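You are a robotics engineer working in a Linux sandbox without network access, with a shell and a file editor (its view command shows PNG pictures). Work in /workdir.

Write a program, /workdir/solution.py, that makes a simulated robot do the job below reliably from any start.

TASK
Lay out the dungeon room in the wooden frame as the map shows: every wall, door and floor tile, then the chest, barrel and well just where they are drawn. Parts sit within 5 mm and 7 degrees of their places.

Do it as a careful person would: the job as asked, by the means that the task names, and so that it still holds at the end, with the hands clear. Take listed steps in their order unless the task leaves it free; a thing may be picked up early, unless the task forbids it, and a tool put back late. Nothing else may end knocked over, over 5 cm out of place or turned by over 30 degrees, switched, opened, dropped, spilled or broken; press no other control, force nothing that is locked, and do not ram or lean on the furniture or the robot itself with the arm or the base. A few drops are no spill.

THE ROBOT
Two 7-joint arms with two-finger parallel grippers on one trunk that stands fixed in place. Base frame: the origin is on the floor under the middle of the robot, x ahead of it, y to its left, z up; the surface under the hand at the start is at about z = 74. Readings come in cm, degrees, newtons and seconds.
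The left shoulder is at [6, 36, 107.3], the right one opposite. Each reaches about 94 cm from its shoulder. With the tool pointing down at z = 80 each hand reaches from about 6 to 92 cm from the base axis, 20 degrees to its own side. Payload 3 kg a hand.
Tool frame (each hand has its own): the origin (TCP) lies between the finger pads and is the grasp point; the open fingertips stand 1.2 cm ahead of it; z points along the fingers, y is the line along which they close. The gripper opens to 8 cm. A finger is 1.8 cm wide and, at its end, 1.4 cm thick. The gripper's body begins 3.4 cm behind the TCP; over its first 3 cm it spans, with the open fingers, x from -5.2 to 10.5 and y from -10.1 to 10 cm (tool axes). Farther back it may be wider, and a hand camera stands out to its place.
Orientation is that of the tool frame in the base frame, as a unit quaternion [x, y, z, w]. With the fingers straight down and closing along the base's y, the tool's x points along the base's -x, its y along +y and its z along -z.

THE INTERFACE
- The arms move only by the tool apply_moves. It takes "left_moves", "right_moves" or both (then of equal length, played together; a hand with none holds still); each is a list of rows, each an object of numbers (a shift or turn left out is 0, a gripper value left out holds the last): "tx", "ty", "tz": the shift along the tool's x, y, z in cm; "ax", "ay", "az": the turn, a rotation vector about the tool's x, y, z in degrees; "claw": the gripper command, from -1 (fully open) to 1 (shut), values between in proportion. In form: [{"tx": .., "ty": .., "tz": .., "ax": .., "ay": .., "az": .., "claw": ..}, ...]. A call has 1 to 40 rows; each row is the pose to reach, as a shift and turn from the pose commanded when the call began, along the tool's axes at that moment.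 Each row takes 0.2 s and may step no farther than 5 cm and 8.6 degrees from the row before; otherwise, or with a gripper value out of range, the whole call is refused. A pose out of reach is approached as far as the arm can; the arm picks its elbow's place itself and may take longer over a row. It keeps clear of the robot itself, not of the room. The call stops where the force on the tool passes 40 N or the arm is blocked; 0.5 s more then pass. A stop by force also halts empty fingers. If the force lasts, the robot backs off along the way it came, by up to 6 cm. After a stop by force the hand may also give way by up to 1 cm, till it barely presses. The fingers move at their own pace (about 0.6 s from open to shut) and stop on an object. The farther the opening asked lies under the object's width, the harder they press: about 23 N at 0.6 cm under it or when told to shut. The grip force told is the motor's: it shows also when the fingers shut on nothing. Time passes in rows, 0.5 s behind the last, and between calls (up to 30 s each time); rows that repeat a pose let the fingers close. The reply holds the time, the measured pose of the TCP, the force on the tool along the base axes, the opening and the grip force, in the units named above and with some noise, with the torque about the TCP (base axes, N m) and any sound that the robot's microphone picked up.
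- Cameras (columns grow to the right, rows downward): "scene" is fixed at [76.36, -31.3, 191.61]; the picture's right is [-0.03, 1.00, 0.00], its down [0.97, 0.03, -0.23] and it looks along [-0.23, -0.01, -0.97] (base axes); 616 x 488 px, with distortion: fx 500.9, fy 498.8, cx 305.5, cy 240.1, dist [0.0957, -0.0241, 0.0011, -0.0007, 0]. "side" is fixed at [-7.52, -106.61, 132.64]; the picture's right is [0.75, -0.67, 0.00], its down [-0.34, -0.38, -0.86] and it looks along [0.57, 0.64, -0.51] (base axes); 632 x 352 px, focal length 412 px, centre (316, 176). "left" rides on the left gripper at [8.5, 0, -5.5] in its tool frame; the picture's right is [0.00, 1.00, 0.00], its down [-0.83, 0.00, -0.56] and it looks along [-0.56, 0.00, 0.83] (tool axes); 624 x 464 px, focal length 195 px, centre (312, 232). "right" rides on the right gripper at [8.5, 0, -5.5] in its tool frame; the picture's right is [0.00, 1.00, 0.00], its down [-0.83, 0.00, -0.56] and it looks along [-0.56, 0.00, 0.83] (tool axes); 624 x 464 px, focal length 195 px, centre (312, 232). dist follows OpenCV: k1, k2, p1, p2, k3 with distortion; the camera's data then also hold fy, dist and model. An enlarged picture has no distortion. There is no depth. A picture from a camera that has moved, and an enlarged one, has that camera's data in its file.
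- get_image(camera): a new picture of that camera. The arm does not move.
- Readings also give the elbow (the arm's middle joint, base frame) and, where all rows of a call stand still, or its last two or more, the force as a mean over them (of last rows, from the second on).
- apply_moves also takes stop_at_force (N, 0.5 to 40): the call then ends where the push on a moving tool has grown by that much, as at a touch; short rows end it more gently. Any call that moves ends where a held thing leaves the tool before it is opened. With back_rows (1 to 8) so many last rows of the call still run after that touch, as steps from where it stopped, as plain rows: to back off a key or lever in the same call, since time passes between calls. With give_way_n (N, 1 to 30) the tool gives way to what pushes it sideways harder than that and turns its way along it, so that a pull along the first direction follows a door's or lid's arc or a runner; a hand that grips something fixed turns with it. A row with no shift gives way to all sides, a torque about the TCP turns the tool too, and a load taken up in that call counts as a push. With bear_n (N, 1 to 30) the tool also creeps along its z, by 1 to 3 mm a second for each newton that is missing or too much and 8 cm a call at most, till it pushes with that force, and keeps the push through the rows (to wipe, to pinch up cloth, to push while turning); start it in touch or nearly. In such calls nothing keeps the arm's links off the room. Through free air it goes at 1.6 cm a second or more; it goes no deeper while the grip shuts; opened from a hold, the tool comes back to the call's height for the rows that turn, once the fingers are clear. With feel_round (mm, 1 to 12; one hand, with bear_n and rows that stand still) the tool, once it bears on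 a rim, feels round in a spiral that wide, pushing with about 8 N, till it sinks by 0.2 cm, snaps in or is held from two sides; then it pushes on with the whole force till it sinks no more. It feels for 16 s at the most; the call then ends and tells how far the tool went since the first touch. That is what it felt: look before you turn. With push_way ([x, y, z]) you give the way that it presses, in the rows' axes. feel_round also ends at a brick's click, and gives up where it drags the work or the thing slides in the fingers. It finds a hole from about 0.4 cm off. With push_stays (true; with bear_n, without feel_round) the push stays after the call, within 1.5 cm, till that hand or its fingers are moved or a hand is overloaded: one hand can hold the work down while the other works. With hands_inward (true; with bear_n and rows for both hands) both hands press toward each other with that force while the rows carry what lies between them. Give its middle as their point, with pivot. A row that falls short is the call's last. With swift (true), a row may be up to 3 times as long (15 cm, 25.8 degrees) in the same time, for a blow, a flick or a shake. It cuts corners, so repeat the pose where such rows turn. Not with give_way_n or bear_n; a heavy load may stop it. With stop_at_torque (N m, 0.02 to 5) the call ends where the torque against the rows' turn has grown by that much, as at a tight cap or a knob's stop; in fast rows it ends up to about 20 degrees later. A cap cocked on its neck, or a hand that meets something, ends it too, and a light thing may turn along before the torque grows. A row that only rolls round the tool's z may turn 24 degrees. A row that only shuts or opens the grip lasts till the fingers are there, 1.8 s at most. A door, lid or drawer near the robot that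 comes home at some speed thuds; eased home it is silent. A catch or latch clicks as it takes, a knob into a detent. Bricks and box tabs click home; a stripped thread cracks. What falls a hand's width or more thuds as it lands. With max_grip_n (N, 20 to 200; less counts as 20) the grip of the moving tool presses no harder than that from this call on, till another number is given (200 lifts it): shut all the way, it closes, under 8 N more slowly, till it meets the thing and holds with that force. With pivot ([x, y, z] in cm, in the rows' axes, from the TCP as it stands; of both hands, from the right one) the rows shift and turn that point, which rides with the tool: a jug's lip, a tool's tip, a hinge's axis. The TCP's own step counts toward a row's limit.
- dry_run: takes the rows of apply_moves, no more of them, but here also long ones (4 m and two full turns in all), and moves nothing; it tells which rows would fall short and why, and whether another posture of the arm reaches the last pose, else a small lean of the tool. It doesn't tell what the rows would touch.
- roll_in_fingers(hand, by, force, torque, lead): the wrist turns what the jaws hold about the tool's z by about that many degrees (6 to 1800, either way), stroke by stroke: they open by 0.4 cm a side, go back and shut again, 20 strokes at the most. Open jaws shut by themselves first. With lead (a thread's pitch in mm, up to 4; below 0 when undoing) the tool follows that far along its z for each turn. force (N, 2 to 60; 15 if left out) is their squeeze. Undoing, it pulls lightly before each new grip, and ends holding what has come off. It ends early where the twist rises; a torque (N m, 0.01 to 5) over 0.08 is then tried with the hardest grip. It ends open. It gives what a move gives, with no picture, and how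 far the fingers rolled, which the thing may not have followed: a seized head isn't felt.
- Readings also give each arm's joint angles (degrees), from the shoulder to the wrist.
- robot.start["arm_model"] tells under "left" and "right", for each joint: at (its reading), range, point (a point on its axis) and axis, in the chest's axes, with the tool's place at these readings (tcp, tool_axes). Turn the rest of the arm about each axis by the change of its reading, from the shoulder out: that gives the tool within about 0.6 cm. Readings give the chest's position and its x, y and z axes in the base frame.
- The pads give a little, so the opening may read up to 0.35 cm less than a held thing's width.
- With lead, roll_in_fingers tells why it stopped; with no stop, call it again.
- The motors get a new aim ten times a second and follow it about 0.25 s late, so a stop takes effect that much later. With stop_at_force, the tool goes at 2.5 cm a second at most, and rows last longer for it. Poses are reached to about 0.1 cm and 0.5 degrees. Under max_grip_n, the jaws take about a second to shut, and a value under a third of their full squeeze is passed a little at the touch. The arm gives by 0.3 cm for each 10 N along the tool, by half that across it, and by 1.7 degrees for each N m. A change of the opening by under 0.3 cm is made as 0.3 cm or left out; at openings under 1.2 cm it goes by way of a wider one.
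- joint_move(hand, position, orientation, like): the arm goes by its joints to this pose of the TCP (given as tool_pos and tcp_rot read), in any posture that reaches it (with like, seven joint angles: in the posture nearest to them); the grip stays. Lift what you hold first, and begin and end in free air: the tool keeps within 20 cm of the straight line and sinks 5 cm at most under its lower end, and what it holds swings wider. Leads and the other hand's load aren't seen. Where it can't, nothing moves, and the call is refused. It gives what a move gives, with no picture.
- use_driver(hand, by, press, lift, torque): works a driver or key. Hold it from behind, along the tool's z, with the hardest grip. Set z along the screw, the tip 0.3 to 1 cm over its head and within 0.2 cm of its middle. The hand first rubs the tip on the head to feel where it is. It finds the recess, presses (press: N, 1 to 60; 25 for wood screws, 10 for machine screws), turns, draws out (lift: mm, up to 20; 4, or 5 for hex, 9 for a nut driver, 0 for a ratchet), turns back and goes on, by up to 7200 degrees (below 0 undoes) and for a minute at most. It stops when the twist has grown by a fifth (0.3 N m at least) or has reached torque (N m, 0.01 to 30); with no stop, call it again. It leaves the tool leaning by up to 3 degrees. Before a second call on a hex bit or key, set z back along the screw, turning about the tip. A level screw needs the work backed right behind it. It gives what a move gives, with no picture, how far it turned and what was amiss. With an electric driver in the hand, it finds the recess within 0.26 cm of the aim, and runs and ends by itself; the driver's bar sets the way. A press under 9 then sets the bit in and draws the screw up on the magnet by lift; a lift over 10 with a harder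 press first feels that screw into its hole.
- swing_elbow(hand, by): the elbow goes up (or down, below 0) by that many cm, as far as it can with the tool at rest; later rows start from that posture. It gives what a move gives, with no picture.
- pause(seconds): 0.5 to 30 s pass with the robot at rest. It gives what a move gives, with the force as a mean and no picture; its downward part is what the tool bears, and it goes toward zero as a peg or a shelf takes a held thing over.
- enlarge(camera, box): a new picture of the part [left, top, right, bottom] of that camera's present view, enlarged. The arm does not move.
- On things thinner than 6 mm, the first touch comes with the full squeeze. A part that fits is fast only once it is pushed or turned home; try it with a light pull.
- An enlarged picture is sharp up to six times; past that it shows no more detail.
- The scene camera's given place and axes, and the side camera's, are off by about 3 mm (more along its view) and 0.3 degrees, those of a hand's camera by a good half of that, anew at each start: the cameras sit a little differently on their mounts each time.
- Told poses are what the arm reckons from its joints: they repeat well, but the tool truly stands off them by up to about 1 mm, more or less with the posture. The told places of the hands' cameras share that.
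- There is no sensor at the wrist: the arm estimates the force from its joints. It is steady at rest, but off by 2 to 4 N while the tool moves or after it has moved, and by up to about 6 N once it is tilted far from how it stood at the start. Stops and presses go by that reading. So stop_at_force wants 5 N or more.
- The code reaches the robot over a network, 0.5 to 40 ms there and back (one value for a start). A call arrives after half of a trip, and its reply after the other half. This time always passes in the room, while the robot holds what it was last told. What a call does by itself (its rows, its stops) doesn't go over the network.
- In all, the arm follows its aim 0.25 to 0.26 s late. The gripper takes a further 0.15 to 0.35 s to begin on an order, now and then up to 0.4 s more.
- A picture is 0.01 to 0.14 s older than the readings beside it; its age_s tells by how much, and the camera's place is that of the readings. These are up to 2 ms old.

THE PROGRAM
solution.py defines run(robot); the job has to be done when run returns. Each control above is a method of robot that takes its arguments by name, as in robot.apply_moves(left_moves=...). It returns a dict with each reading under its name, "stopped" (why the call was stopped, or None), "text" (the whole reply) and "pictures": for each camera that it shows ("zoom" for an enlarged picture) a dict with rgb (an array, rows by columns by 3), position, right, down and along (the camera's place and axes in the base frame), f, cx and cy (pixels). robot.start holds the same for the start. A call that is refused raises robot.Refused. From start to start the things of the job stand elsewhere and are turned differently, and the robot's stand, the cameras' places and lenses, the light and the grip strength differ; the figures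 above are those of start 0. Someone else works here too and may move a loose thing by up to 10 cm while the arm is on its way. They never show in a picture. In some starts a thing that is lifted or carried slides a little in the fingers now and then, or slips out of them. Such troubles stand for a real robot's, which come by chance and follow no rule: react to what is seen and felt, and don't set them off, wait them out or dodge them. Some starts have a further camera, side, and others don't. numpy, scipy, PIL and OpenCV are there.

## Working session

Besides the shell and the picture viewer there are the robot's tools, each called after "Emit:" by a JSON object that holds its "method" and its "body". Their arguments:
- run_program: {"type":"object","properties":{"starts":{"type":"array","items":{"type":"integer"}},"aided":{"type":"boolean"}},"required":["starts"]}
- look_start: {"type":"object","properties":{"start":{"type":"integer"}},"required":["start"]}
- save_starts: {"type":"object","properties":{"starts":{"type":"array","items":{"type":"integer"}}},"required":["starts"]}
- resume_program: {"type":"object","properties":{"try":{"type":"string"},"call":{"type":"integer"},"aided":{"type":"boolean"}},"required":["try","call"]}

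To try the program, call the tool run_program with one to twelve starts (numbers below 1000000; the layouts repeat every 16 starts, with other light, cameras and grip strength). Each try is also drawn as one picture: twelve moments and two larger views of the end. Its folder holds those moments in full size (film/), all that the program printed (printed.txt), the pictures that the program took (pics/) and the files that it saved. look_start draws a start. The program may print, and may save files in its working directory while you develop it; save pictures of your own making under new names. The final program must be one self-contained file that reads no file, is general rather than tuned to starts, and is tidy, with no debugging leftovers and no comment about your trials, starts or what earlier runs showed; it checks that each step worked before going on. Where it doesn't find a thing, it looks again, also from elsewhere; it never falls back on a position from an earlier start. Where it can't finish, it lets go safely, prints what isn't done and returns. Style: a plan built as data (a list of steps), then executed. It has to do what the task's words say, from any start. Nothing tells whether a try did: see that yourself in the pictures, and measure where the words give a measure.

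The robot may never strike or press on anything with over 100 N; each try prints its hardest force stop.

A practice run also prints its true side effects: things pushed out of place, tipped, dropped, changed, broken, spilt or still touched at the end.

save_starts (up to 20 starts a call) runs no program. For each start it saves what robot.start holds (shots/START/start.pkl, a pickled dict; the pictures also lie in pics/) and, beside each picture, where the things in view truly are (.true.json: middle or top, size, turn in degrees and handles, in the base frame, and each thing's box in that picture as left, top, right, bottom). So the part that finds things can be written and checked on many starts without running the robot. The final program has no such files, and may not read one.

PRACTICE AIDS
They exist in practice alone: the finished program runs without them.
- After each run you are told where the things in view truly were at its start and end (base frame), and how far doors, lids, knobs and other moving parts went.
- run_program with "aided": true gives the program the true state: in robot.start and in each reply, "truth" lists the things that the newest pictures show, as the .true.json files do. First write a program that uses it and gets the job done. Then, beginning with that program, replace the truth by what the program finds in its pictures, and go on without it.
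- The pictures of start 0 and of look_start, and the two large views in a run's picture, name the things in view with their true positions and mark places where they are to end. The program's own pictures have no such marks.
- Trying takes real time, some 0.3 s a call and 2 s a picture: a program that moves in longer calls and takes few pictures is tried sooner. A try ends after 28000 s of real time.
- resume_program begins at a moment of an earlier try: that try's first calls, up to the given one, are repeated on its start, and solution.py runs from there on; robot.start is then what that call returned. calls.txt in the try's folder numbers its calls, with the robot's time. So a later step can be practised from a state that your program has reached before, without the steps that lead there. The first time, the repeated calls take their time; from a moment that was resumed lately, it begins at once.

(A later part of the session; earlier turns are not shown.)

```bash
cd /workdir && cat src/k_work.py src/l_job.py
```

```text
# ---------------------------------------------------------------------------- looking and handling

def orient(arm, eye):
    """Find and measure the frame and the map. Returns the scene and what the map shows."""
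    def look_from(pose, points=None):
        if stopped := arm.move(pose):
            raise Stuck(stopped)
        arm.square_elbow()
        return eye.look(points)

    for x, y in ((48, -36), (50, -22), (48, -50), (56, -36)):
        views = [look_from(hand_pose((x, y, TABLE_ABOUT + 28)))]
        frame = find_frame(views[0])
        if frame is not None:
            break
    else:
        raise Stuck("the frame was not found")
    rim = carried(frame, corners(grown(FRAME.blocks[0], 0.8)))
    for yaw, x, lean in ((-90, 0, 0), (0, -4, -28), (0, 0, 0), (90, 0, 0), (180, 0, 0)):
        views.append(look_from(frame @ hand_pose((x, 0, 14), yaw, lean), rim))
    for x, y, z in ((-5, 6, 29), (-9, 0, 27), (-7, 14, 27), (-7, -8, 30)):
        views.append(look_from(frame @ hand_pose((x, y, z), 0, 40)))
        frame, eye.correction, misfit = calibrate(views, frame)
        board = find_board(views[-1])
        if board is not None and misfit < 0.6:
            view = eye.look(carried(board, PLAN_CORNERS * 1.15))
            board = find_board(view)
            if board is not None and (drawing := read_map(view, board)):
                return Scene(frame, board), drawing
    raise Stuck("the map could not be read")


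@dataclass
class Hold:
    """A piece in the fingers."""
    piece: Body
    grasp: Grasp
    hand: np.ndarray        # the hand's pose in the piece's axes, as last seen
    skin: Skin = None


class Worker:
    """Looks at pieces and handles them, and keeps the scene up to date."""

    # Where the hand looks over the mat from: radius and bearing from the shoulder, turn and lean.
    LOOKOUTS = ([(34, bearing, 0, 0) for bearing in (-56, -28, 0, 28, 56)]
                + [(52, bearing, 0, 0) for bearing in (48, 18, -18, -48)]
                + [(64, -36, 0, 0), (64, 32, 0, 0)]
                + [(74, bearing, 180, -18) for bearing in (35, 17, -20, -38)])

    def __init__(self, arm, eye, scene):
        self.arm, self.eye, self.scene = arm, eye, scene
        self.planner = Planner(scene, arm)
        self.hold = None

    def lost(self, piece, what):
        """Note that the piece has to be looked for. Returns the trouble to raise."""
        self.scene.lose(piece)
        return Trouble(f"the {piece.kind} {what}", piece.middle)

    # ---- moving

    def feel(self):
        """Keep the held piece with the hand, and notice when it is gone."""
        if hold := self.hold:
            hold.piece.pose = self.arm.pose @ inverse(hold.hand)
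            if self.arm.opening < hold.grasp.width - 0.65 or self.arm.dropped:
                self.hold = None
                raise self.lost(hold.piece, "slipped out of the fingers")

    def press(self, *goals, **options):
        """Move where a stop is no trouble. Returns why it stopped early, or None."""
        stopped = self.arm.move(*goals, **options)
        self.feel()
        return stopped

    def move(self, *goals, **options):
        if stopped := self.press(*goals, **options):
            raise Trouble(stopped, self.arm.pose[:3, 3])

    def go(self, goal, opening=None):
        load = self.hold and self.hold.piece
        poses = self.planner.route(goal, max(self.arm.opening, opening or 0), load)
        if poses is None:
            raise Trouble("there is no free way for the hand")
        self.move(*poses, opening=opening, step=2.8 if load else 4.5)
        self.arm.square_elbow()
        self.feel()

    def rise(self):
        """Go straight up till the fingers are over the walls."""
        clear = self.scene.table + FRAME_FLOOR + WALL_TOP + TIP + 0.8
        if self.arm.pose[2, 3] < clear:
            self.move(at_height(self.arm.pose, clear), step=1.5)

    # ---- looking

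    def look_from(self, poses, points=None):
        """A view from the first of these poses that the hand can get to, or None."""
        for pose in poses:
            if self.planner.is_free(pose, 2.5) and self.planner.route(pose, WIDE_OPEN):
                self.go(pose, WIDE_OPEN)
                return self.eye.look(points)
        return None

    def close_up(self, piece, margin=1.0):
        return self.eye.look(carried(piece.pose, corners(grown(piece.form.bounds, margin))))

    def look_over_mat(self, shift):
        arm, table = self.arm, self.scene.table
        views = [self.look_from(hand_pose(arm.around(radius - back, bearing + shift, table + z),
                                          bearing + shift + turn, lean)
                                for back, z in ((0, 26), (4, 30)))
                 for radius, bearing, turn, lean in self.LOOKOUTS]
        return [view for view in views if view]

    def look_at_faces(self, piece, side):
        """A view in which a face of the piece's wall shows, or None."""
        return self.look_from(piece.pose @ upright(yaw=side * yaw) @ hand_pose((x, 0, 13), 0, lean)
                              for x, lean in ((-1, 0), (2, -15), (-6, 20), (7, -35))
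                              for yaw in (90, 60, -90, -120))

    def inspect(self, place):
        """Measure the heights around a place from three sides, and revise the scene by them."""
        arm, relief = self.arm, Relief(self.scene.table)
        bearing = arm.bearing(place)
        radius = np.clip(length((place - arm.shoulder)[:2]), 34, 70)
        turns = sorted((-90, 20, 130), reverse=bool(arm.roll(arm.pose) > 0))
        for turn in turns:
            first = self.look_from(hand_pose(arm.around(radius - back, bearing, relief.table + 16 + up),
                                             bearing + turn)
                                   for back, up in ((0, 0), (3, 1), (6, 2), (10, 4), (15, 6)))
            if first:
                middle, views = arm.pose, [first]
                for x, y in ((-1.0, 1.75), (-1.0, -1.75), (2.0, 0.0)):
                    self.move(middle @ shifted(x, y))
                    views.append(self.eye.look())
                relief.add(views)
        if relief.views:
            self.scene.revise(relief, place)

    def confirm(self, piece, view):
        """See that the piece, and those by it, stand as they are thought to."""
        scene, before = self.scene, piece.pose
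        if scene.fit(piece, [view], (0.5, 0.25, 0.15)) < 0.55:
            piece.pose = before
            if not piece.inspected:
                raise self.lost(piece, "is not where it was seen")
        elif not piece.inspected and (spot := scene.surprise(view, piece.place)) is not None:
            piece.inspected = True
            raise Trouble(f"something by the {piece.kind} has moved", spot)

    def watch(self):
        """See how the held piece lies in the fingers now."""
        hold = self.hold
        view = self.close_up(hold.piece)
        pose, likeness = hold.skin.find(view, hold.piece, *Skin.IN_FINGERS)
        if likeness < Skin.ALIKE:
            self.press(self.arm.pose)
            raise Trouble(f"the {hold.piece.kind} has shifted too far in the fingers")
        hold.piece.pose, hold.hand = pose, inverse(pose) @ view.hand

    def find_again(self, piece, skin):
        """See where a piece that was let go lies now."""
        pose, likeness = skin.find(self.close_up(piece), piece, *Skin.LET_GO)
        if likeness < Skin.ALIKE:
            raise self.lost(piece, "is not where it was left")
        piece.pose = pose

    # ---- handling

    def take(self, piece, grasp):
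        arm, scene = self.arm, self.scene
        self.go(self.planner.backed_off(piece.pose @ grasp.before), grasp.opening)
        if scene.on_mat(piece):
            self.confirm(piece, self.eye.look())
        piece.inspected, hand = False, piece.pose @ grasp.before
        above = self.planner.backed_off(hand)
        if not (stopped := arm.move(above, above, hand, stop_at_force=10)):
            arm.grip(0)
        if stopped or not -0.45 < arm.opening - grasp.width < 0.35:
            arm.grip(grasp.opening)
            arm.move(above, step=1.5)
            raise self.lost(piece, "was not between the fingers")
        scene.loose.remove(piece)
        self.hold = Hold(piece, grasp, grasp.pose)
        if not grasp.square:
            self.feel()

    def memorise(self):
        """Measure the piece that was just gripped on the mat, and note how it looks."""
        hold = self.hold
        view = self.close_up(hold.piece)
        if self.scene.fit(hold.piece, [view], (0.4, 0.2, 0.1)) < 0.55:
            self.let_go()
            raise self.lost(hold.piece, "is not gripped as planned")
        hold.hand, hold.skin = inverse(hold.piece.pose) @ view.hand, Skin(view, hold.piece)

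    def let_go(self):
        hold, self.hold = self.hold, None
        self.scene.loose.append(hold.piece)
        self.arm.grip(min(hold.grasp.width + 0.8, WIDE_OPEN))
        self.rise()

    def seat(self, way, bias):
        """Bring the held piece down a way into the frame. Returns whether it sits at the end."""
        hold = self.hold
        self.watch()
        if not self.planner.allows(hold, way):
            raise Trouble(f"the {hold.piece.kind} has turned too far in the fingers")
        far, near, low, last = (shifted(*bias * way.outward) @ pose for pose in way.hands(hold.hand))
        self.press(far, far, near, near, low, low, last, raised(last, -0.08), step=0.3, stop_at_force=9)
        self.watch()
        return hold.piece.is_at(way.poses[-1], 0.3, 0.22, 4.0)

    def put_in(self, way):
        """Set the held piece into the frame, let it go and see that it stays."""
        hold, piece = self.hold, self.hold.piece
        self.memorise()
        self.go(way.hands(hold.hand)[0])
        for bias in (0.0, 0.1, -0.1, 0.0):
            if self.seat(way, bias):
                break
            far = way.hands(hold.hand)[0]
            self.move(*[at_height(self.arm.pose, far[2, 3])] * 2, far, step=0.5)
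        else:
            raise Trouble(f"the {piece.kind} does not go down", piece.place)
        self.let_go()
        piece.pose = upright(*piece.place[:2], way.level, yaw_of(piece.pose))
        self.find_again(piece, hold.skin)

    def put_down(self, way):
        """Lower the held piece onto the mat, let it go and see how it stands."""
        piece, (above, last) = self.hold.piece, way.hands(self.hold.hand)
        self.go(above)
        self.press(raised(last, -0.3), step=0.25, stop_at_force=8)
        self.let_go()
        piece.pose = way.poses[-1]
        if tilt_of(piece.pose) > 1:
            raise self.lost(piece, "is let go on its edge or side")
        self.confirm(piece, self.close_up(piece, 2.5))

    def carry_out(self, move):
        try:
            self.take(move.piece, move.grasp)
            (self.put_in if move.way.precise else self.put_down)(move.way)
        except Trouble:
            self.planner.setbacks[move.piece, move.grasp.approach] += 1
            raise

    def set_aside(self, piece):
        """Move the piece to a free spot; or first what is in the way of that."""
        for _ in range(4):
            move = self.planner.move_aside(piece)
            if move is None:
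                break
            if not move.blockers:
                return self.carry_out(move)
            piece = move.blockers[0]
        raise self.lost(piece, "cannot be taken where it lies")

    def lay_down(self):
        """Put the held piece on a free spot of the mat, as near to upright as the hand allows."""
        piece = self.hold.piece
        for landing in landings(piece):
            ways = sorted(self.planner.ways_aside(piece, landing),
                          key=lambda way: way.cost + length(turn_of(inverse(piece.pose) @ way.poses[0])) / 90)
            for way in ways:
                if hand_tilt(way.hands(self.hold.hand)[0]) < 62 and self.planner.allows(self.hold, way):
                    return self.put_down(way)
        self.put_down_here()
        raise self.lost(piece, "found no room on the mat")

    def put_down_here(self):
        """Lower the held piece till it meets something, and let it go."""
        self.press(raised(self.arm.pose, self.scene.table - self.hold.piece.bottom),
                   step=0.25, stop_at_force=6)
        self.let_go()

    def push(self, tile, goal):
        """Slide a floor tile with the fingertips, along the side on which it is farthest off."""
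        miss = goal[:3, 3] - tile.place
        direction = max((side * goal[:3, axis] for axis in (0, 1) for side in (-1, 1)), key=miss.dot)
        tips = tile.place - direction * (HALF + 0.9) + (0.25 + TIP) * UP
        shift = direction * (direction @ miss)
        for turn in (0, 180):
            yaw = np.degrees(np.arctan2(direction[1], direction[0])) + turn
            start, end = hand_pose(tips - 0.6 * direction, yaw), hand_pose(tips + shift, yaw)
            blockers = self.scene.blockers(hands([start], 1.5), -0.1)
            if blockers is not None and self.arm.leeway(start) > 0:
                break
        else:
            raise self.lost(tile, "cannot be pushed where it lies")
        if blockers:
            return self.set_aside(blockers[0])
        self.go(raised(start, 3.0), 1.5)
        skin = Skin(self.close_up(tile), tile)
        self.move(start, stop_at_force=10)
        self.press(end, step=0.25, stop_at_force=10)
        back = shifted(*-0.4 * direction) @ self.arm.pose
        self.move(back, back, raised(back, 3.0), step=1.0)
        tile.pose = shifted(*tile.place + shift - goal[:3, 3]) @ goal @ upright(
            yaw=90 * round(yaw_of(inverse(goal) @ tile.pose) / 90))
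        self.find_again(tile, skin)


# ---------------------------------------------------------------------------- executing the plan

class Job:
    """Always does the first step of the plan that is not done; a step may come undone again."""

    def __init__(self, worker, plan):
        self.worker, self.scene, self.plan = worker, worker.scene, plan
        self.lays = [step for step in plan if isinstance(step, Lay)]
        self.pieces = {}            # for each Lay, the piece that was put there
        self.doubts = []            # places that have to be inspected
        self.tried, self.finished = set(), set()
        self.attempts = Counter()   # for each step, while so many pieces are laid
        self.actions = {Recover: self.recover, Survey: self.survey, Tidy: self.tidy, Lay: self.lay,
                        Push: self.push, KeepInReach: self.keep_in_reach, Check: self.check}

    def is_done(self, step):
        match step:
            case Recover():
                return not (self.worker.hold or self.doubts)
            case Survey():
                return not self.wanted() - self.stock()
            case Tidy():
                return not self.scene.astray()
            case Lay():
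                return self.pieces.get(step) in self.scene.laid
            case Push(lay):
                return self.is_done(lay) and self.pieces[lay].is_at(self.goal(lay), 0.36, 0.3, 5)
        return step in self.finished

    def undone(self):
        return [step for step in self.plan if not self.is_done(step)]

    def goal(self, lay):
        return self.scene.in_frame(lay.place)

    def wanted(self):
        return Counter(lay.kind for lay in self.lays if not self.is_done(lay))

    def stock(self):
        return Counter(piece.kind for piece in self.scene.loose)

    def execute(self):
        while undone := self.undone():
            step = undone[0]
            self.tried.add(step)
            self.attempts[step, len(self.scene.laid)] += 1
            if self.attempts[step, len(self.scene.laid)] > step.patience:
                raise Stuck(f"{step} failed too often")
            try:
                self.actions[type(step)](step)
            except (Trouble, self.worker.arm.robot.Refused) as trouble:
                print(f"{step}: {trouble}")
                if getattr(trouble, "place", None) is not None:
                    self.doubts.append(trouble.place)
            self.accept()

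    def accept(self):
        """Count the pieces as laid that are seen to lie where a step has tried to put them."""
        for lay in self.lays:
            bounds = (FINGER_ROOM + 1, 0.3, 15) if Push(lay) in self.plan else (0.38, 0.3, 5.5)
            for piece in self.scene.loose:
                if (lay in self.tried and not self.is_done(lay) and piece.kind == lay.kind
                        and piece.is_at(self.goal(lay), *bounds)):
                    self.scene.loose.remove(piece)
                    self.scene.laid.append(piece)
                    self.pieces = {other: own for other, own in self.pieces.items() if own is not piece}
                    self.pieces[lay] = piece

    def recover(self, _):
        if self.worker.hold:
            return self.worker.lay_down()
        self.worker.rise()
        self.worker.inspect(self.doubts.pop(0))

    def survey(self, step):
        """Look over the whole mat, and again at what is unclear; inspect what may be missing."""
        worker, scene = self.worker, self.scene
        views = worker.look_over_mat((0, 6, -6)[(self.attempts[step, len(scene.laid)] - 1) % 3])
        for side in (1, -1, 0):
            scene.recognise(views)
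            missing, surplus = self.wanted() - self.stock(), self.stock() - self.wanted()
            unclear = [piece for piece in scene.loose if piece.kind is None or piece.doubtful
                       or (side < 0 and missing and piece.kind in surplus)]
            if not side or not (unclear or missing):
                break
            views += filter(None, [worker.look_at_faces(piece, side) for piece in unclear])
        if missing:
            strangers = joined(sorted((piece for piece in scene.loose if piece.kind == kind),
                                      key=attrgetter("match"))[:count] for kind, count in surplus.items())
            scene.loose = [piece for piece in scene.loose if piece not in strangers]
            scene.lost = [Body(FORMS[kind], np.eye(4), kind) for kind in missing.elements()]
            self.doubts += [piece.place for piece in strangers or [scene.frame]]

    def tidy(self, _):
        self.worker.set_aside(max(self.scene.astray(), key=attrgetter("bottom")))

    def lay(self, step):
        worker = self.worker
        pieces = [piece for piece in self.scene.loose if piece.kind == step.kind]
        move = worker.planner.best_move(pieces, ways_in(step, self.scene))
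        if move is None:
            worker.set_aside(max(pieces, key=lambda piece: worker.arm.leeway(hand_pose(piece.place))))
        elif move.blockers:
            worker.set_aside(move.blockers[0])
        else:
            worker.carry_out(move)

    def push(self, step):
        self.worker.push(self.pieces[step.lay], self.goal(step.lay))

    def keep_in_reach(self, step):
        finished = Scene(self.scene.frame.pose, self.scene.board.pose)
        finished.laid = [Body(FORMS[lay.kind], self.goal(lay)) for lay in self.lays if lay.kind not in PROPS]
        planner = Planner(finished, self.worker.arm)
        prop = next(piece for piece in self.scene.loose if piece.kind == step.kind)
        if planner.best_move([prop], planner.ways_aside(prop)):
            self.finished.add(step)
        else:
            self.worker.set_aside(prop)

    def check(self, step):
        self.worker.inspect(self.scene.frame.place)
        self.accept()
        if self.undone() == [step]:
            self.finished.add(step)


def run(robot):
    arm, job = Arm(robot, "right"), None
    try:
        other = Arm(robot, "left")
        other.move(hand_pose((32, min(other.pose[1, 3], 20), 112)), hand_pose((30, 34, 112)))
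        eye = Eye(robot, arm)
        scene, drawing = orient(arm, eye)
        job = Job(Worker(arm, eye, scene), build_plan(drawing))
        job.execute()
        print("The room is laid out.")
    except (Stuck, robot.Refused) as reason:
        print(f"Stopped: {reason}. Not done:", "; ".join(map(str, job.undone())) if job else "everything")
    with suppress(Trouble, robot.Refused):
        if job and job.worker.hold:
            job.worker.put_down_here()
    arm.move(at_height(arm.pose, max(arm.pose[2, 3], TABLE_ABOUT + 16)), hand_pose((45, -36, 102)))
```

```bash
cd /workdir && cat dev/wrap.py dev/resume.py dev/data.py dev/mk.sh dev/t24.py dev/t26.py dev/t10.py; ls runs/012_start0 runs/012_start0/* | head -60; du -sh runs/*
```

```text
# ---- development logging (not part of the final program)
import pickle, time, traceback, io, base64, zlib
np.set_printoptions(suppress=True, linewidth=200, precision=2)
_out=open('log.txt','w'); _log=[]; _S={'n':0,'clock':0,'calls':0}; _snaps=[]; _RESUME=None
def P(*a): print(f"[{_S['clock']:.0f} p{_S['n']-1}]",*a,file=_out,flush=True)
def _p(T): return np.r_[T[:3,3],turn_of(T)].round(2)
def _q(T): return f'({T[0,3]:.1f},{T[1,3]:.1f},{T[2,3]:.1f} y{yaw_of(T):.0f} t{tilt_of(T):.0f})'
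def _wrap(cls,name,after=None,before=None):
    f=getattr(cls,name)
    def g(*a,**k):
        if before: before(*a,**k)
        t=time.time(); r=f(*a,**k)
        if after: after(r,time.time()-t,*a,**k)
        return r
    setattr(cls,name,g)
def _note(r,t,arm,reply):
    _S['clock']=reply.get('clock',0); _S['reply']=reply
    if r: P('  STOP',r[:110],arm.pose[:3,3],reply.get(arm.hand+'_ft_force'),arm.opening)
    if 'sound' in reply.get('text','') or 'thud' in reply.get('text',''): P('  SOUND',[l for l in reply['text'].split('\n') if 'sound' in l or 'thud' in l])
_wrap(Arm,'note',_note)
def _look(v,t,eye,*a):
    v.n=_S['n']; _S['n']+=1
    _log.append(dict(tag='view',n=v.n,opening=v.opening,pic=dict(rgb=cv2.imencode('.png',v.rgb.astype(np.uint8))[1],f=v.focal,cx=v.centre[0]+.5,cy=v.centre[1]+.5,right=v.told[:3,0],down=v.told[:3,1],along=v.told[:3,2],position=v.told[:3,3])))
_wrap(Eye,'look',_look)
def _mv(r,t,arm,*g,**k):
    if r=='the hand fell short': P('  SHORT',_p(g[-1]),_p(arm.pose),_S['reply'].get(arm.hand+'_joint angles'),_S['reply']['text'][:200])
_wrap(Arm,'move',_mv)
_wrap(Arm,'grip',lambda r,t,arm,o:P('  grip',round(o,2),'->',arm.opening,_S['reply'].get(arm.hand+'_finger_force'),_S['reply'].get(arm.hand+'_ft_force')))
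_wrap(Arm,'reaches',lambda r,t,arm,*g:r or P('  dry run refuses',g[-1][:3,3],arm.angles(g[-1]),round(arm.leeway(g[-1]),1),'from',arm.pose[:3,3],arm.angles(arm.pose),_S['dry'][:400]))
def _state(sc): return dict(laid=[(p.kind,p.pose) for p in sc.laid],loose=[(p.kind,p.pose) for p in sc.loose],lost=[(p.kind,p.pose) for p in sc.lost])
def _rec(r,t,sc,views):
    P(f'recognise {t:.0f}s',len(sc.loose),' '.join(f'{p.kind}{"?"*int(p.doubtful)}({p.place[0]:.1f},{p.place[1]:.1f},{yaw_of(p.pose):.0f}{"T"*int(tilt_of(p.pose)>5)})' for p in sc.loose))
    _log.append(dict(tag='survey',views=[v.n for v in views],**_state(sc)))
_wrap(Scene,'recognise',_rec)
def _rev0(sc,relief,place):
    _S['rev']={p:p.pose for p in sc.laid+sc.loose+sc.lost}
    _log.append(dict(tag='revise',views=[v.n for v in relief.views],place=place,**_state(sc)))
    P('  through',[(p.kind,round(relief.seen_through(p)/len(p.form.faces[0]),3)) for p in sc.laid+sc.loose if relief.seen_through(p)>0.03*len(p.form.faces[0])])
_wrap(Scene,'revise',lambda r,t,sc,rel,pl:P(f' REVISE {t:.0f}s at',pl.round(1),[v.n for v in rel.views],[f'{p.kind}{_q(w)}->{_q(p.pose)}' for p,w in _S['rev'].items() if p.pose is not w],'lost',[p.kind for p in sc.lost]),_rev0)
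def _fit(r,t,sc,p,views,*o):
    if len(views)==1 and o[:1]!=((0.25,0.15),):
        d=inverse(_S['was'])@p.pose; P(f'  fit {r:.2f} moved',_p(d)[[0,1,5]]); _log.append(dict(tag='fit',view=views[0].n,kind=p.kind,was=_S['was'],pose=p.pose,loose=[(q.kind,q.pose) for q in sc.besides(p)],laid=[(q.kind,q.pose) for q in sc.laid]))
_wrap(Scene,'fit',_fit,lambda sc,p,*a:_S.update(was=p.pose))
_wrap(Skin,'__init__',lambda r,t,s,v,p:setattr(s,'ref',(v.n,p.pose)))
def _find(r,t,s,v,p,m,*a,**k):
    P(f'  skin {r[1]:.2f} in hand axes',_p(inverse(v.hand)@r[0]@inverse(p.pose)@v.hand),'at',_p(inverse(_S['job'].scene.frame.pose)@r[0]))
    _log.append(dict(tag='skin',ref=s.ref,view=v.n,kind=p.kind,was=p.pose,pose=r[0],like=r[1],held=m is Skin.IN_FINGERS[0]))
_wrap(Skin,'find',_find)
def _co(w,m):
    a=w.arm; P(' MOVE',m.piece.kind,_q(m.piece.pose),'hand',a.angles(m.piece.pose@m.grasp.pose).round(),'->',_q(m.way.poses[-1]),a.angles(m.way.poses[-1]@m.grasp.pose).round(),f'w{m.grasp.width:.2f} c{m.grasp.cost:.1f} s{m.grasp.skew},{m.grasp.sweep} way{m.way.cost:.1f}','' if m.way.precise else 'ASIDE')
_wrap(Worker,'carry_out',None,_co)
_wrap(Worker,'seat',lambda r,t,j,way,*a:P('  seat',r,_p(inverse(way.poses[-1])@j.hold.piece.pose),_S['reply'].get('right_ft_force')))
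for _n in ('recover','survey','tidy','lay','push','keep_in_reach','check'):
    _wrap(Job,_n,None,lambda j,s:P('STEP',f"#{len(_snaps)-1}",s))
class _Pk(pickle.Pickler):
    def persistent_id(self,o):
        if isinstance(o,(Form,type)):
            for k,v in globals().items():
                if v is o and not k.startswith('_') and (isinstance(o,Form) or o.__module__==Job.__module__): return k
class _Up(pickle.Unpickler):
    def persistent_load(self,k): return globals()[k]
def _snap(job):
    _S['job']=job; w=job.worker; f=io.BytesIO()
    _Pk(f).dump(dict(job={k:v for k,v in vars(job).items() if k not in('worker','actions')},setbacks=w.planner.setbacks,hold=w.hold,shoulder=w.arm.shoulder,eye=dict(mount=w.eye.mount,correction=w.eye.correction,whole=dict(rgb=np.zeros(w.eye.whole['rgb'].shape,np.uint8),**{k:w.eye.whole[k] for k in('f','cx','cy')}))))
    _snaps.append((_S['calls'],_S['clock'],zlib.compress(f.getvalue())))
_wrap(Job,'execute',None,_snap)
_wrap(Job,'accept',lambda r,t,j:_snap(j))
_ti=Trouble.__init__
def _tinit(self,*a): _ti(self,*a); P('TROUBLE',*a)
Trouble.__init__=_tinit
class _Proxy:
    def __init__(s,r): s.r=r; s.start=r.start; s.Refused=r.Refused
    def __getattr__(s,n):
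        def f(**k):
            try: r=getattr(s.r,n)(**k)
            except s.Refused as e: P('REFUSED',n,e); raise
            if n=='dry_run': _S['dry']=r['text']
            else: _S['calls']+=1
            return r
        return f
def _resumed(robot):
    d=_Up(io.BytesIO(zlib.decompress(base64.b64decode(_RESUME[1])))).load(); _S['calls']=_RESUME[0]
    arm=Arm.__new__(Arm); arm.robot,arm.hand,arm.shoulder=robot,'right',d['shoulder']; arm.note(robot.start)
    eye=Eye.__new__(Eye); vars(eye).update(d['eye'],robot=robot,arm=arm)
    w=Worker(arm,eye,d['job']['scene']); w.planner.setbacks,w.hold=d['setbacks'],d['hold']
    job=Job(w,d['job']['plan']); vars(job).update(d['job']); job.attempts.clear(); _S['job']=job
    _hook(job)
    try: job.execute(); print('done')
    except Stuck as e: print('Stuck',e)
    arm.move(at_height(arm.pose,90),hand_pose((45,-36,102)))
def _hook(job): pass
_run=run
def run(robot):
    t=time.time()
    try: (_resumed if _RESUME else _run)(_Proxy(robot))
    except Exception: P(traceback.format_exc()); raise
    finally:
        j=_S.get('job'); P('real time',round(time.time()-t))
        if j: pickle.dump(dict(log=_log,snaps=_snaps,mount=j.worker.eye.mount,correction=j.worker.eye.correction,frame=j.scene.frame.pose,board=j.scene.board.pose,end=_state(j.scene)),open('log.pkl','wb'))
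import sys,pickle,base64,subprocess,glob
run,k=sys.argv[1],int(sys.argv[2]); run=glob.glob(f'/workdir/runs/{run}*')[0]
calls,clock,blob=pickle.load(open(run+'/log.pkl','rb'))['snaps'][k]
subprocess.run('/workdir/dev/mk.sh')
with open('/workdir/solution.py','a') as f:
    f.write(f'_RESUME=({calls},{base64.b64encode(blob)!r})\n')
    if sys.argv[3:]: f.write(open(sys.argv[3]).read())
print(run,'call',calls,clock,[l for l in open(run+'/calls.txt') if l.split()[0]==str(calls)])
import sys,glob,pickle,types
sys.path.insert(0,'/workdir/dev')
import numpy as np
np.set_printoptions(suppress=True,linewidth=200)
import lib
from stats2 import truth
src=''.join(open(f).read() for f in sorted(glob.glob('/workdir/src/*.py')))
open('/workdir/dev/core.py','w').write(src)
from core import *
def load(path):
    d=pickle.load(open(path+'/log.pkl','rb'))
    eye=types.SimpleNamespace(mount=d['mount'],correction=d['correction'])
    V={}
    for l in d['log']: V.setdefault(l['tag'],[]).append(View(l['pic'],eye,l['opening']))
    return d,V
RUNS={int(p.split('start')[-1]):p for p in sorted(glob.glob('/workdir/runs/00[56]_*'))}
KIND={'flagstone tile':'flagstone','iron grate tile':'grate','straight wall tile':'wall','door wall tile':'door','blind corner tile':'corner','double door corner tile':'door corner'}
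def run_log(path):
    d=pickle.load(open(path+'/log.pkl','rb'))
    eye=types.SimpleNamespace(mount=d['mount'],correction=d['correction'])
    pics={l['n']:l for l in d['log'] if l['tag']=='view'}
    def view(n):
        p=dict(pics[n]['pic']); p['rgb']=cv2.imdecode(p['rgb'],1); v=View(p,eye,pics[n]['opening']); v.n=n; return v
    return d,view
def drawn(v,bodies=(),gain=1.3,cols=((255,255,0),(255,0,255),(0,255,255))):
    im=(v.rgb*gain*(.6+.4*v.clear[...,None])).clip(0,255).astype(np.uint8)
    for k,b in enumerate(bodies): cv2.drawContours(im,cv2.findContours(v.cover(b.solids),1,1)[0],-1,cols[k%len(cols)],1)
    cv2.putText(im,str(getattr(v,'n','')),(4,24),0,.8,(255,255,0),2)
    return im
def B(kind,pose): return Body(FORMS[kind],pose,kind)
#!/bin/sh
cd /workdir; cat src/*.py dev/wrap.py > solution.py; cat src/*.py > dev/core.py; python -c "import ast;ast.parse(open('solution.py').read())"; wc -l dev/core.py
from data import *
d,view=run_log(glob.glob('runs/'+sys.argv[1]+'*')[0])
sk={l['view']:l for l in d['log'] if l['tag']=='skin'}
ims=[]
for n in map(int,sys.argv[2:]):
    if n in sk: l=sk[n]; ims.append(drawn(view(n),[B(l['kind'],l['pose'])],1.1))
    else:
        l=next(l for l in sk.values() if l['ref'][0]==n); ims.append(drawn(view(n),[B(l['kind'],l['ref'][1])],1.1))
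lib.save('dev/o.png',lib.sheet(ims,4,0.75))
from data import *
import time
d,view=run_log(glob.glob('runs/'+sys.argv[1]+'*')[0]); Fi=inverse(d['frame'])
last=None
def p6(T): return np.r_[T[:3,3],turn_of(T)].round(2)
for l in d['log']:
    if l['tag']!='skin' or (sys.argv[2:] and not int(sys.argv[2])<=l['view']<=int(sys.argv[3])): continue
    if l['ref'][0]!=last:
        last=l['ref'][0]; r=view(last); ref=B(l['kind'],l['ref'][1]); sk=Skin(r,ref); held=inverse(r.hand)@ref.pose; cur=ref.pose; print(); print(last,l['kind'],end=': ')
    v=view(l['view'])
    if l['held']:
        b=B(l['kind'],v.hand@held); cur,like=sk.find(v,b,*Skin.IN_FINGERS); m=p6(inverse(v.hand)@cur@inverse(held)); print(f'{like:.2f}{m[[0,2,4]]}'.replace('  ',' '),end=' ')
    else:
        b=B(l['kind'],upright(*cur[:2,3],l['was'][2,3],yaw_of(cur)) if length(cur[:3,3]-l['was'][:3,3])<1.5 else l['was']); pose,like=sk.find(v,b,*Skin.LET_GO); print(f'| {like:.2f}{p6(inverse(b.pose)@pose)[[0,1,2,5]]}'.replace('  ',' '),end=' ')
from data import *
import time,os,core
class FakeArm(Arm):
    def __init__(s): s.shoulder=np.array([6,-36,107.3]); s.pose=hand_pose((55,-36,100)); s.opening=8; s.hand='right'; s.dropped=False; s.robot=types.SimpleNamespace(Refused=KeyError); s.rows_=0; s.w=None
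    def reaches(s,*g): return True
    def move(s,*g,opening=None,step=4.5,**k):
        P=s.path(s.pose,g,step); s.rows_+=len(P)+3; s.pose=g[-1]; s.opening=opening or s.opening; s.last=P
    def grip(s,o): s.opening=o or s.w
    def square_elbow(s): pass
D=Drawing({(0, 2), (3, 3), (2, 0)},{(2, 1)},{'chest':(2.6,2.6,90),'barrel':(-2.58,2.58,0),'well':(-2.58,-2.58,0)})
class Sim(Worker):
    notes=None
    def confirm(s,*a): pass
    def close_up(s,*a): pass
    def watch(s): pass
    def memorise(s): pass
    def find_again(s,*a): pass
    def inspect(s,place):
        for p in list(s.scene.lost):
            if tilt_of(p.pose)<46: p.pose=upright(*p.place[:2],s.scene.table,yaw_of(p.pose))
            s.scene.lost.remove(p); s.scene.loose.append(p)
    def go(s,goal,opening=None):
        a=s.arm.pose; load=s.hold and s.hold.piece; super().go(goal,opening)
        P=s.arm.last
        if load:
            top=max(Body(load.form,q@inverse(s.hold.hand)).bottom for q in P)-s.scene.table
            s.tops.append(round(top,1))
        for q in P[1:-2]:
            B=hands([q],s.arm.opening)+([Body(load.form,q@inverse(s.hold.hand))] if load else [])
            hit=[o.kind for o in s.scene.bodies for b in B if b.touches(o,-0.02)]
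            if hit: s.notes.append(f'HIT {hit} {q[:3,3].round(1)}'); break
    def carry_out(s,m):
        p,g,way=m.piece,m.grasp,m.way; h=p.pose@g.before; s.arm.w=g.width
        if hand_tilt(h)>1 or g.cost or not way.precise or way.cost>1.5: s.notes.append(f'{p.kind}{p.place[:2].round()} lean {hand_tilt(h):.0f}/{hand_tilt(way.poses[-1]@g.pose):.0f} c{g.cost:.1f} s{g.skew},{g.sweep} lw{s.arm.leeway(h):.1f} w{way.cost:.1f}'+('' if way.precise else f' ASIDE {way.poses[-1][:2,3].round()} t{tilt_of(way.poses[-1]):.0f}'))
        super().carry_out(m)
core.Skin.__init__=lambda *a:None
def scene_of(st):
    fr,b,props=pickle.load(open(f'/workdir/dev/cache{st}.pkl','rb')); sc=Scene(fr,b)
    sc.loose=[Body(FORMS[k],at_height(p,sc.table),k) for k,p in props]+[Body(FORMS[KIND[T['name']]],upright(*T['centre'][:2],sc.table,T['yaw']),KIND[T['name']]) for T in truth(st)]
    return sc
def job_of(sc):
    w=Sim(FakeArm(),types.SimpleNamespace(look=lambda *a:None),sc); w.notes=[]; w.tops=[]
    return Job(w,build_plan(D))
if __name__=='__main__':
  for st in (map(int,sys.argv[1:]) if sys.argv[1:] else RUNS):
    j=job_of(scene_of(st)); t=time.time()
    try: j.execute()
    except Stuck as e: j.worker.notes.append(f'FAIL {e}')
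    print(st,round(time.time()-t),'s; rows',j.worker.arm.rows_,j.worker.notes,[float(x) for x in j.worker.tops],flush=True)
runs/012_start0/calls.txt
runs/012_start0/film.png
runs/012_start0/log.pkl
runs/012_start0/log.txt
runs/012_start0/printed.txt
runs/012_start0/solution.py

runs/012_start0:
calls.txt
film
film.png
log.pkl
log.txt
pics
printed.txt
solution.py

runs/012_start0/film:
00_0s.png
01_56s.png
02_133s.png
03_222s.png
04_318s.png
05_486s.png
06_678s.png
07_985s.png
08_1158s.png
09_1436s.png
10_1677s.png
11_2037s.png

runs/012_start0/pics:
000_left.json
000_left.png
000_right.json
000_right.png
000_scene.json
000_scene.png
000_side.json
000_side.png
12M	runs/002_start0
8.6M	runs/003_start0
39M	runs/004_start0
28M	runs/005_start13
29M	runs/005_start6
29M	runs/006_start0
29M	runs/006_start10
30M	runs/006_start12
28M	runs/006_start14
28M	runs/006_start2
30M	runs/006_start8
16M	runs/007_start0
60M	runs/008_start0
111M	runs/009_start0
29M	runs/010_start0
217M	runs/012_start0
```

```bash
cd /workdir && grep -n "STEP #4[5-9]" runs/012_start0/log.txt; awk '/STEP #47/{f=1} f' runs/012_start0/log.txt | cut -c1-220 | head -90; cat dev/lib.py | head -50
```

```text
383:[1198 p266] STEP #45 recovering
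386:[1226 p278] STEP #46 the corner at (-7.6, 7.6)
397:[1253 p283] STEP #47 the chest at (2.6, 2.6)
408:[1279 p288] STEP #48 recovering
411:[1307 p300] STEP #49 picking up what fell
[1253 p283] STEP #47 the chest at (2.6, 2.6)
[1253 p283]  MOVE chest (54.7,-9.5,74.0 y60 t0) hand [ -0.  -0. -30.] -> (63.7,-34.4,75.8 y90 t0) [-0. -0. -0.] w2.96 c0.0 s0,0 way0.6 
[1259 p284]   fit 0.94 moved [ 0.02  0.1  -3.71]
[1264 p284]   grip 0 -> 2.92 23.6 [0.9, 1.7, 0.9]
[1264 p285]   fit 1.00 moved [ 0.01 -0.01 -0.24]
[1269 p286]   skin 0.30 in hand axes [-0.    0.   -0.05 -0.    1.44 -0.  ] at [ 2.46  2.55  2.97  0.95  1.   89.55]
[1274 p287]   skin 0.34 in hand axes [-0.    0.   -0.07 -0.   -3.9   0.  ] at [ 2.76  2.62  1.03 -3.16 -3.18 90.27]
[1274 p287]   seat True [ 0.03 -0.17  0.13 -4.03 -0.02  0.31] [-0.1, 2.6, 0.6]
[1277 p287]   grip 3.76 -> 3.71 0.0 [-0.2, 2.1, 2.0]
[1279 p288]   skin 0.13 in hand axes [-0.09  0.01 -0.    0.   -0.    0.39] at [ 2.85  2.63  0.9   0.01 -0.01 89.92]
[1279 p288] TROUBLE the chest is not where it was left [ 63.83 -34.38  76.84]
[1279 p288] STEP #48 recovering
[1307 p300]   through []
[1307 p300]  REVISE 3s at [ 63.8 -34.4  76.8] [289, 293, 297] ['chest(63.9,-34.3,75.8 y90 t0)->(64.3,-34.2,76.0 y-71 t23)'] lost []
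[1307 p300] STEP #49 picking up what fell
[1307 p300]  MOVE chest (64.3,-34.2,76.0 y-71 t23) hand [-7. -2. 17.] -> (57.0,-13.4,74.0 y0 t0) [-23.   0.  90.] w2.96 c3.8 s0.0,0 way0.0 ASIDE
[1327 p300]   grip 0 -> 0.0 15.7 [-0.6, 3.1, 2.0]
[1328 p300]   grip 4.06 -> 4.01 0.1 [0.0, 2.4, -1.4]
[1330 p300] TROUBLE the chest was not between the fingers [ 63.94 -34.1   76.92]
[1330 p300] STEP #50 recovering
[1364 p312]   through []
[1364 p312]  REVISE 2s at [ 63.9 -34.1  76.9] [301, 305, 309] ['chest(64.3,-34.2,76.0 y-71 t23)->(65.3,-35.1,77.3 y-79 t117)'] lost []
[1364 p312] STEP #51 picking up what fell
[1364 p312]  MOVE chest (65.3,-35.1,77.3 y-79 t117) hand [ 0. -5. 10.] -> (58.0,-13.4,74.9 y-90 t90) [ 0. 23. -0.] w2.96 c0.9 s0.0,0 way0.0 ASIDE
[1382 p312]   grip 0 -> 2.92 23.2 [0.9, 2.3, 1.5]
[1389 p312]   STOP stopped in row 8 (right hand): the force on the tool changed by as much as was asked; the commanded pose now l [ 57.82 -13.38  76.22] [-0.2, -0.8, 0.1] 2.92
[1390 p312]   grip 3.76 -> 3.74 0.1 [-0.5, -0.6, -0.4]
[1392 p312] TROUBLE the chest is let go on its edge or side [ 56.96 -13.32  74.97]
[1392 p312] STEP #52 recovering
[1420 p324]   through []
[1420 p324]  REVISE 3s at [ 57.  -13.3  75. ] [313, 317, 321] ['chest(58.0,-13.4,74.9 y-90 t90)->(56.2,-13.3,74.0 y91 t0)'] lost []
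[1420 p324] STEP #53 the chest at (2.6, 2.6)
[1420 p324]  MOVE chest (56.2,-13.3,74.0 y91 t0) hand [ 0. -0.  1.] -> (63.7,-34.4,75.8 y90 t0) [-0. -0. -0.] w2.96 c0.0 s0,0 way0.6 
[1432 p325]   fit 0.81 moved [-0.05  0.02 -0.08]
[1437 p325]   grip 0 -> 2.92 23.3 [1.5, 3.4, -1.4]
[1437 p326]   fit 1.00 moved [ 0.06 -0.01 -0.48]
[1441 p327]   skin 0.30 in hand axes [-0.    0.   -0.04  0.    0.09 -0.  ] at [ 2.61  2.56  3.    0.08  0.07 90.12]
[1447 p328]   skin 0.36 in hand axes [ 0.    0.   -0.04  0.   -0.96 -0.  ] at [ 2.61  2.56  0.92 -0.74 -0.65 89.56]
[1447 p328]   seat True [-0.03 -0.03  0.02 -0.88  0.06 -0.43] [-1.4, -0.1, 3.1]
[1450 p328]   grip 3.76 -> 3.74 0.0 [-1.4, 0.3, 0.0]
[1452 p329]   skin 0.06 in hand axes [-0.25  0.03 -0.   -0.   -0.   -0.02] at [ 2.86  2.58  0.9  -0.    0.   89.58]
[1452 p329] TROUBLE the chest is not where it was left [ 63.68 -34.45  76.84]
[1452 p329] STEP #54 recovering
[1485 p341]   through []
[1485 p341]  REVISE 3s at [ 63.7 -34.4  76.8] [330, 334, 338] ['chest(63.8,-34.4,75.8 y89 t0)->(64.7,-34.5,76.2 y86 t54)'] lost []
[1485 p341] STEP #55 picking up what fell
[1485 p341]  MOVE chest (64.7,-34.5,76.2 y86 t54) hand [-2. -1. -5.] -> (57.0,-13.3,74.0 y60 t0) [ 26.  45. -30.] w2.96 c3.8 s0.0,0 way0.0 ASIDE
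[1503 p341]   grip 0 -> 2.92 22.9 [-1.0, 2.5, -0.9]
[1510 p341]   STOP stopped in row 9 (right hand): the force on the tool changed by as much as was asked; the commanded pose now l [ 57.15 -13.34  77.21] [0.4, 0.1, -1.4] 2.92
[1512 p341]   grip 3.76 -> 3.74 0.1 [0.2, -0.2, -0.5]
[1513 p342]   fit 0.80 moved [ 0.03 -0.31 -1.04]
[1513 p342] STEP #56 the chest at (2.6, 2.6)
[1513 p342]  MOVE chest (57.3,-13.4,74.0 y59 t0) hand [  0.   0. 149.] -> (63.7,-34.4,75.8 y90 t0) [  0.   0. 180.] w2.96 c0.0 s0,0 way0.6 
[1520 p343]   fit 0.71 moved [0.09 0.14 0.38]
[1525 p343]   grip 0 -> 2.92 23.3 [-1.7, -0.1, -2.1]
[1525 p344]   fit 0.81 moved [ 0.15 -0.02  0.59]
[1530 p345]   skin -0.09 in hand axes [-0.    0.   -0.25  0.   31.55 -0.  ] at [  3.67   2.54   3.4  -25.22 -24.49  87.15]
[1532 p345] TROUBLE the chest has shifted too far in the fingers
[1532 p345] STEP #57 recovering
[1541 p345]   grip 3.76 -> 3.74 0.1 [-1.1, 2.1, -0.2]
[1543 p346]   fit 1.00 moved [-0.06 -0.07 -0.04]
[1543 p346] STEP #58 the chest at (2.6, 2.6)
[1543 p346]  MOVE chest (57.1,-13.3,74.0 y90 t0) hand [  0.   0. 180.] -> (63.7,-34.4,75.8 y90 t0) [  0.   0. 180.] w2.96 c0.0 s0,0 way0.6 
[1545 p347]   fit 0.68 moved [ 0.06 -0.11  2.02]
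[1550 p347]   grip 0 -> 2.92 22.8 [-1.8, 0.2, -0.1]
[1550 p348]   fit 0.96 moved [ 0.15  0.16 -0.24]
[1552 p348]   STOP stopped in row 8 (right hand): the held thing left the tool; the commanded pose is now the measured one [ 60.27 -21.46  82.29] [-0.9, 0.9, -0.9] 0.0
[1552 p348] TROUBLE the chest slipped out of the fingers [ 60.09 -21.49  81.23]
[1552 p348] STEP #59 recovering
[1578 p360]   through []
[1578 p360]  REVISE 3s at [ 60.1 -21.5  81.2] [349, 353, 357] ['chest(60.2,-21.4,80.2 y91 t0)->(58.6,-19.6,74.9 y-88 t90)'] lost []
[1578 p360] STEP #60 picking up what fell
[1578 p360]  MOVE chest (58.6,-19.6,74.9 y-88 t90) hand [  0.  -0. -88.] -> (56.1,-13.9,74.9 y-60 t90) [  0.  -0. -60.] w2.10 c0.3 s0.0,0 way0.0 ASIDE
[1588 p361]   fit 0.93 moved [ 0.01 -0.   -0.  ]
[1593 p361]   grip 0 -> 1.9 23.1 [-0.5, 1.6, 2.2]
[1600 p361]   grip 2.9 -> 2.92 0.1 [1.5, 2.3, -2.0]
[1601 p361] TROUBLE the chest is let go on its edge or side [ 56.96 -13.32  74.83]
[1601 p361] STEP #61 recovering
[1627 p373]   through []
[1627 p373]  REVISE 3s at [ 57.  -13.3  74.8] [362, 366, 370] ['chest(56.1,-13.9,74.9 y-60 t90)->(56.2,-13.9,74.9 y119 t90)'] lost []
[1627 p373] STEP #62 picking up what fell
[1627 p373]  MOVE chest (56.2,-13.9,74.9 y119 t90) hand [-15.  26. 209.] -> (57.8,-8.4,74.0 y90 t0) [ -0. -60. 180.] w2.96 c4.1 s0.0,0 way0.0 ASIDE
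[1636 p374]   fit 0.53 moved [-0.16  0.    0.  ]
[1642 p374]   grip 0 -> 2.89 22.7 [0.6, -0.9, -0.4]
[1650 p374]   grip 3.76 -> 3.81 0.0 [-1.8, 5.6, -1.4]
[1652 p375]   fit 1.00 moved [-0.02 -0.04  0.27]
[1652 p375] STEP #63 the chest at (2.6, 2.6)
[1652 p375]  MOVE chest (57.9,-8.4,74.0 y90 t0) hand [ 0.  0. 90.] -> (63.7,-34.4,75.8 y90 t0) [ 0. -0. 90.] w1.70 c0.5 s0,0 way0.6 
[1657 p376]   fit 0.70 moved [-0.03 -0.08  0.23]
[1662 p376]   grip 0 -> 1.7 22.6 [-1.0, 1.8, -0.7]
import json,cv2,numpy as np
class Cam:
        d=json.load(open(path+'.json')); s.d=d
        s.rgb=cv2.imread(path+'.png')[...,::-1].copy()
        s.p=np.array(d['position']); s.R=np.array([d['right'],d['down'],d['along']])
        s.f=d['f']; s.fy=d.get('fy',s.f); s.cx=d['cx']; s.cy=d['cy']; s.dist=d.get('dist')
    def proj(s,X):
        q=(np.asarray(X,float)-s.p)@s.R.T
        x,y=q[...,0]/q[...,2],q[...,1]/q[...,2]
        if s.dist is not None:
            k1,k2,p1,p2,k3=s.dist; r=x*x+y*y; g=1+k1*r+k2*r*r+k3*r**3
            x,y=x*g+2*p1*x*y+p2*(r+2*x*x),y*g+p1*(r+2*y*y)+2*p2*x*y
        return np.stack([s.f*x+s.cx,s.fy*y+s.cy],-1)
    def ray(s,uv):
        uv=np.asarray(uv,float)
        return np.stack([(uv[...,0]-s.cx)/s.f,(uv[...,1]-s.cy)/s.fy,np.ones(uv.shape[:-1])],-1)@s.R
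    def back(s,uv,z):
        r=s.ray(uv); return s.p+r*((z-s.p[2])/r[...,2])[...,None]
    def plane(s,o,a,b,w,h,res):
        u,v=np.meshgrid(np.arange(int(w/res))*res,np.arange(int(h/res))*res)
        X=np.array(o)+u[...,None]*np.array(a)+v[...,None]*np.array(b)
        m=s.proj(X).astype(np.float32)
        return cv2.remap(s.rgb,m[...,0],m[...,1],cv2.INTER_CUBIC)
def tri(obs):
    A=np.zeros((3,3));b=np.zeros(3)
    for c,uv in obs:
        r=c.ray(uv);r/=np.linalg.norm(r);M=np.eye(3)-np.outer(r,r);A+=M;b+=M@c.p
    X=np.linalg.solve(A,b)
    return X,[np.round(c.proj(X)-uv,1) for c,uv in obs]
def save(p,im): cv2.imwrite(p,np.ascontiguousarray(im[...,::-1]) if im.ndim==3 else im)
import pickle
class PC(Cam):
    def __init__(s,d):
        s.d=d; s.rgb=np.asarray(d['rgb']); s.p=np.array(d['position']); s.R=np.array([d['right'],d['down'],d['along']])
        s.f=d['f']; s.fy=d.get('fy',s.f); s.cx=d['cx']; s.cy=d['cy']; s.dist=d.get('dist')
def sheet(ims,cols,sc=1,labels=None):
    ims=[cv2.resize(np.ascontiguousarray(i),None,fx=sc,fy=sc,interpolation=cv2.INTER_AREA if sc<1 else cv2.INTER_CUBIC) for i in ims]
    ims=[np.dstack([i]*3) if i.ndim==2 else i for i in ims]
    H=max(i.shape[0] for i in ims);W=max(i.shape[1] for i in ims)
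    M=np.zeros((H*((len(ims)+cols-1)//cols),W*cols,3),np.uint8)
    for k,i in enumerate(ims):
        y,x=k//cols*H,k%cols*W
        M[y:y+i.shape[0],x:x+i.shape[1]]=i
        if labels is not None: cv2.putText(M,str(labels[k]),(x+4,y+14),0,0.5,(255,255,0),1)
    return M
```

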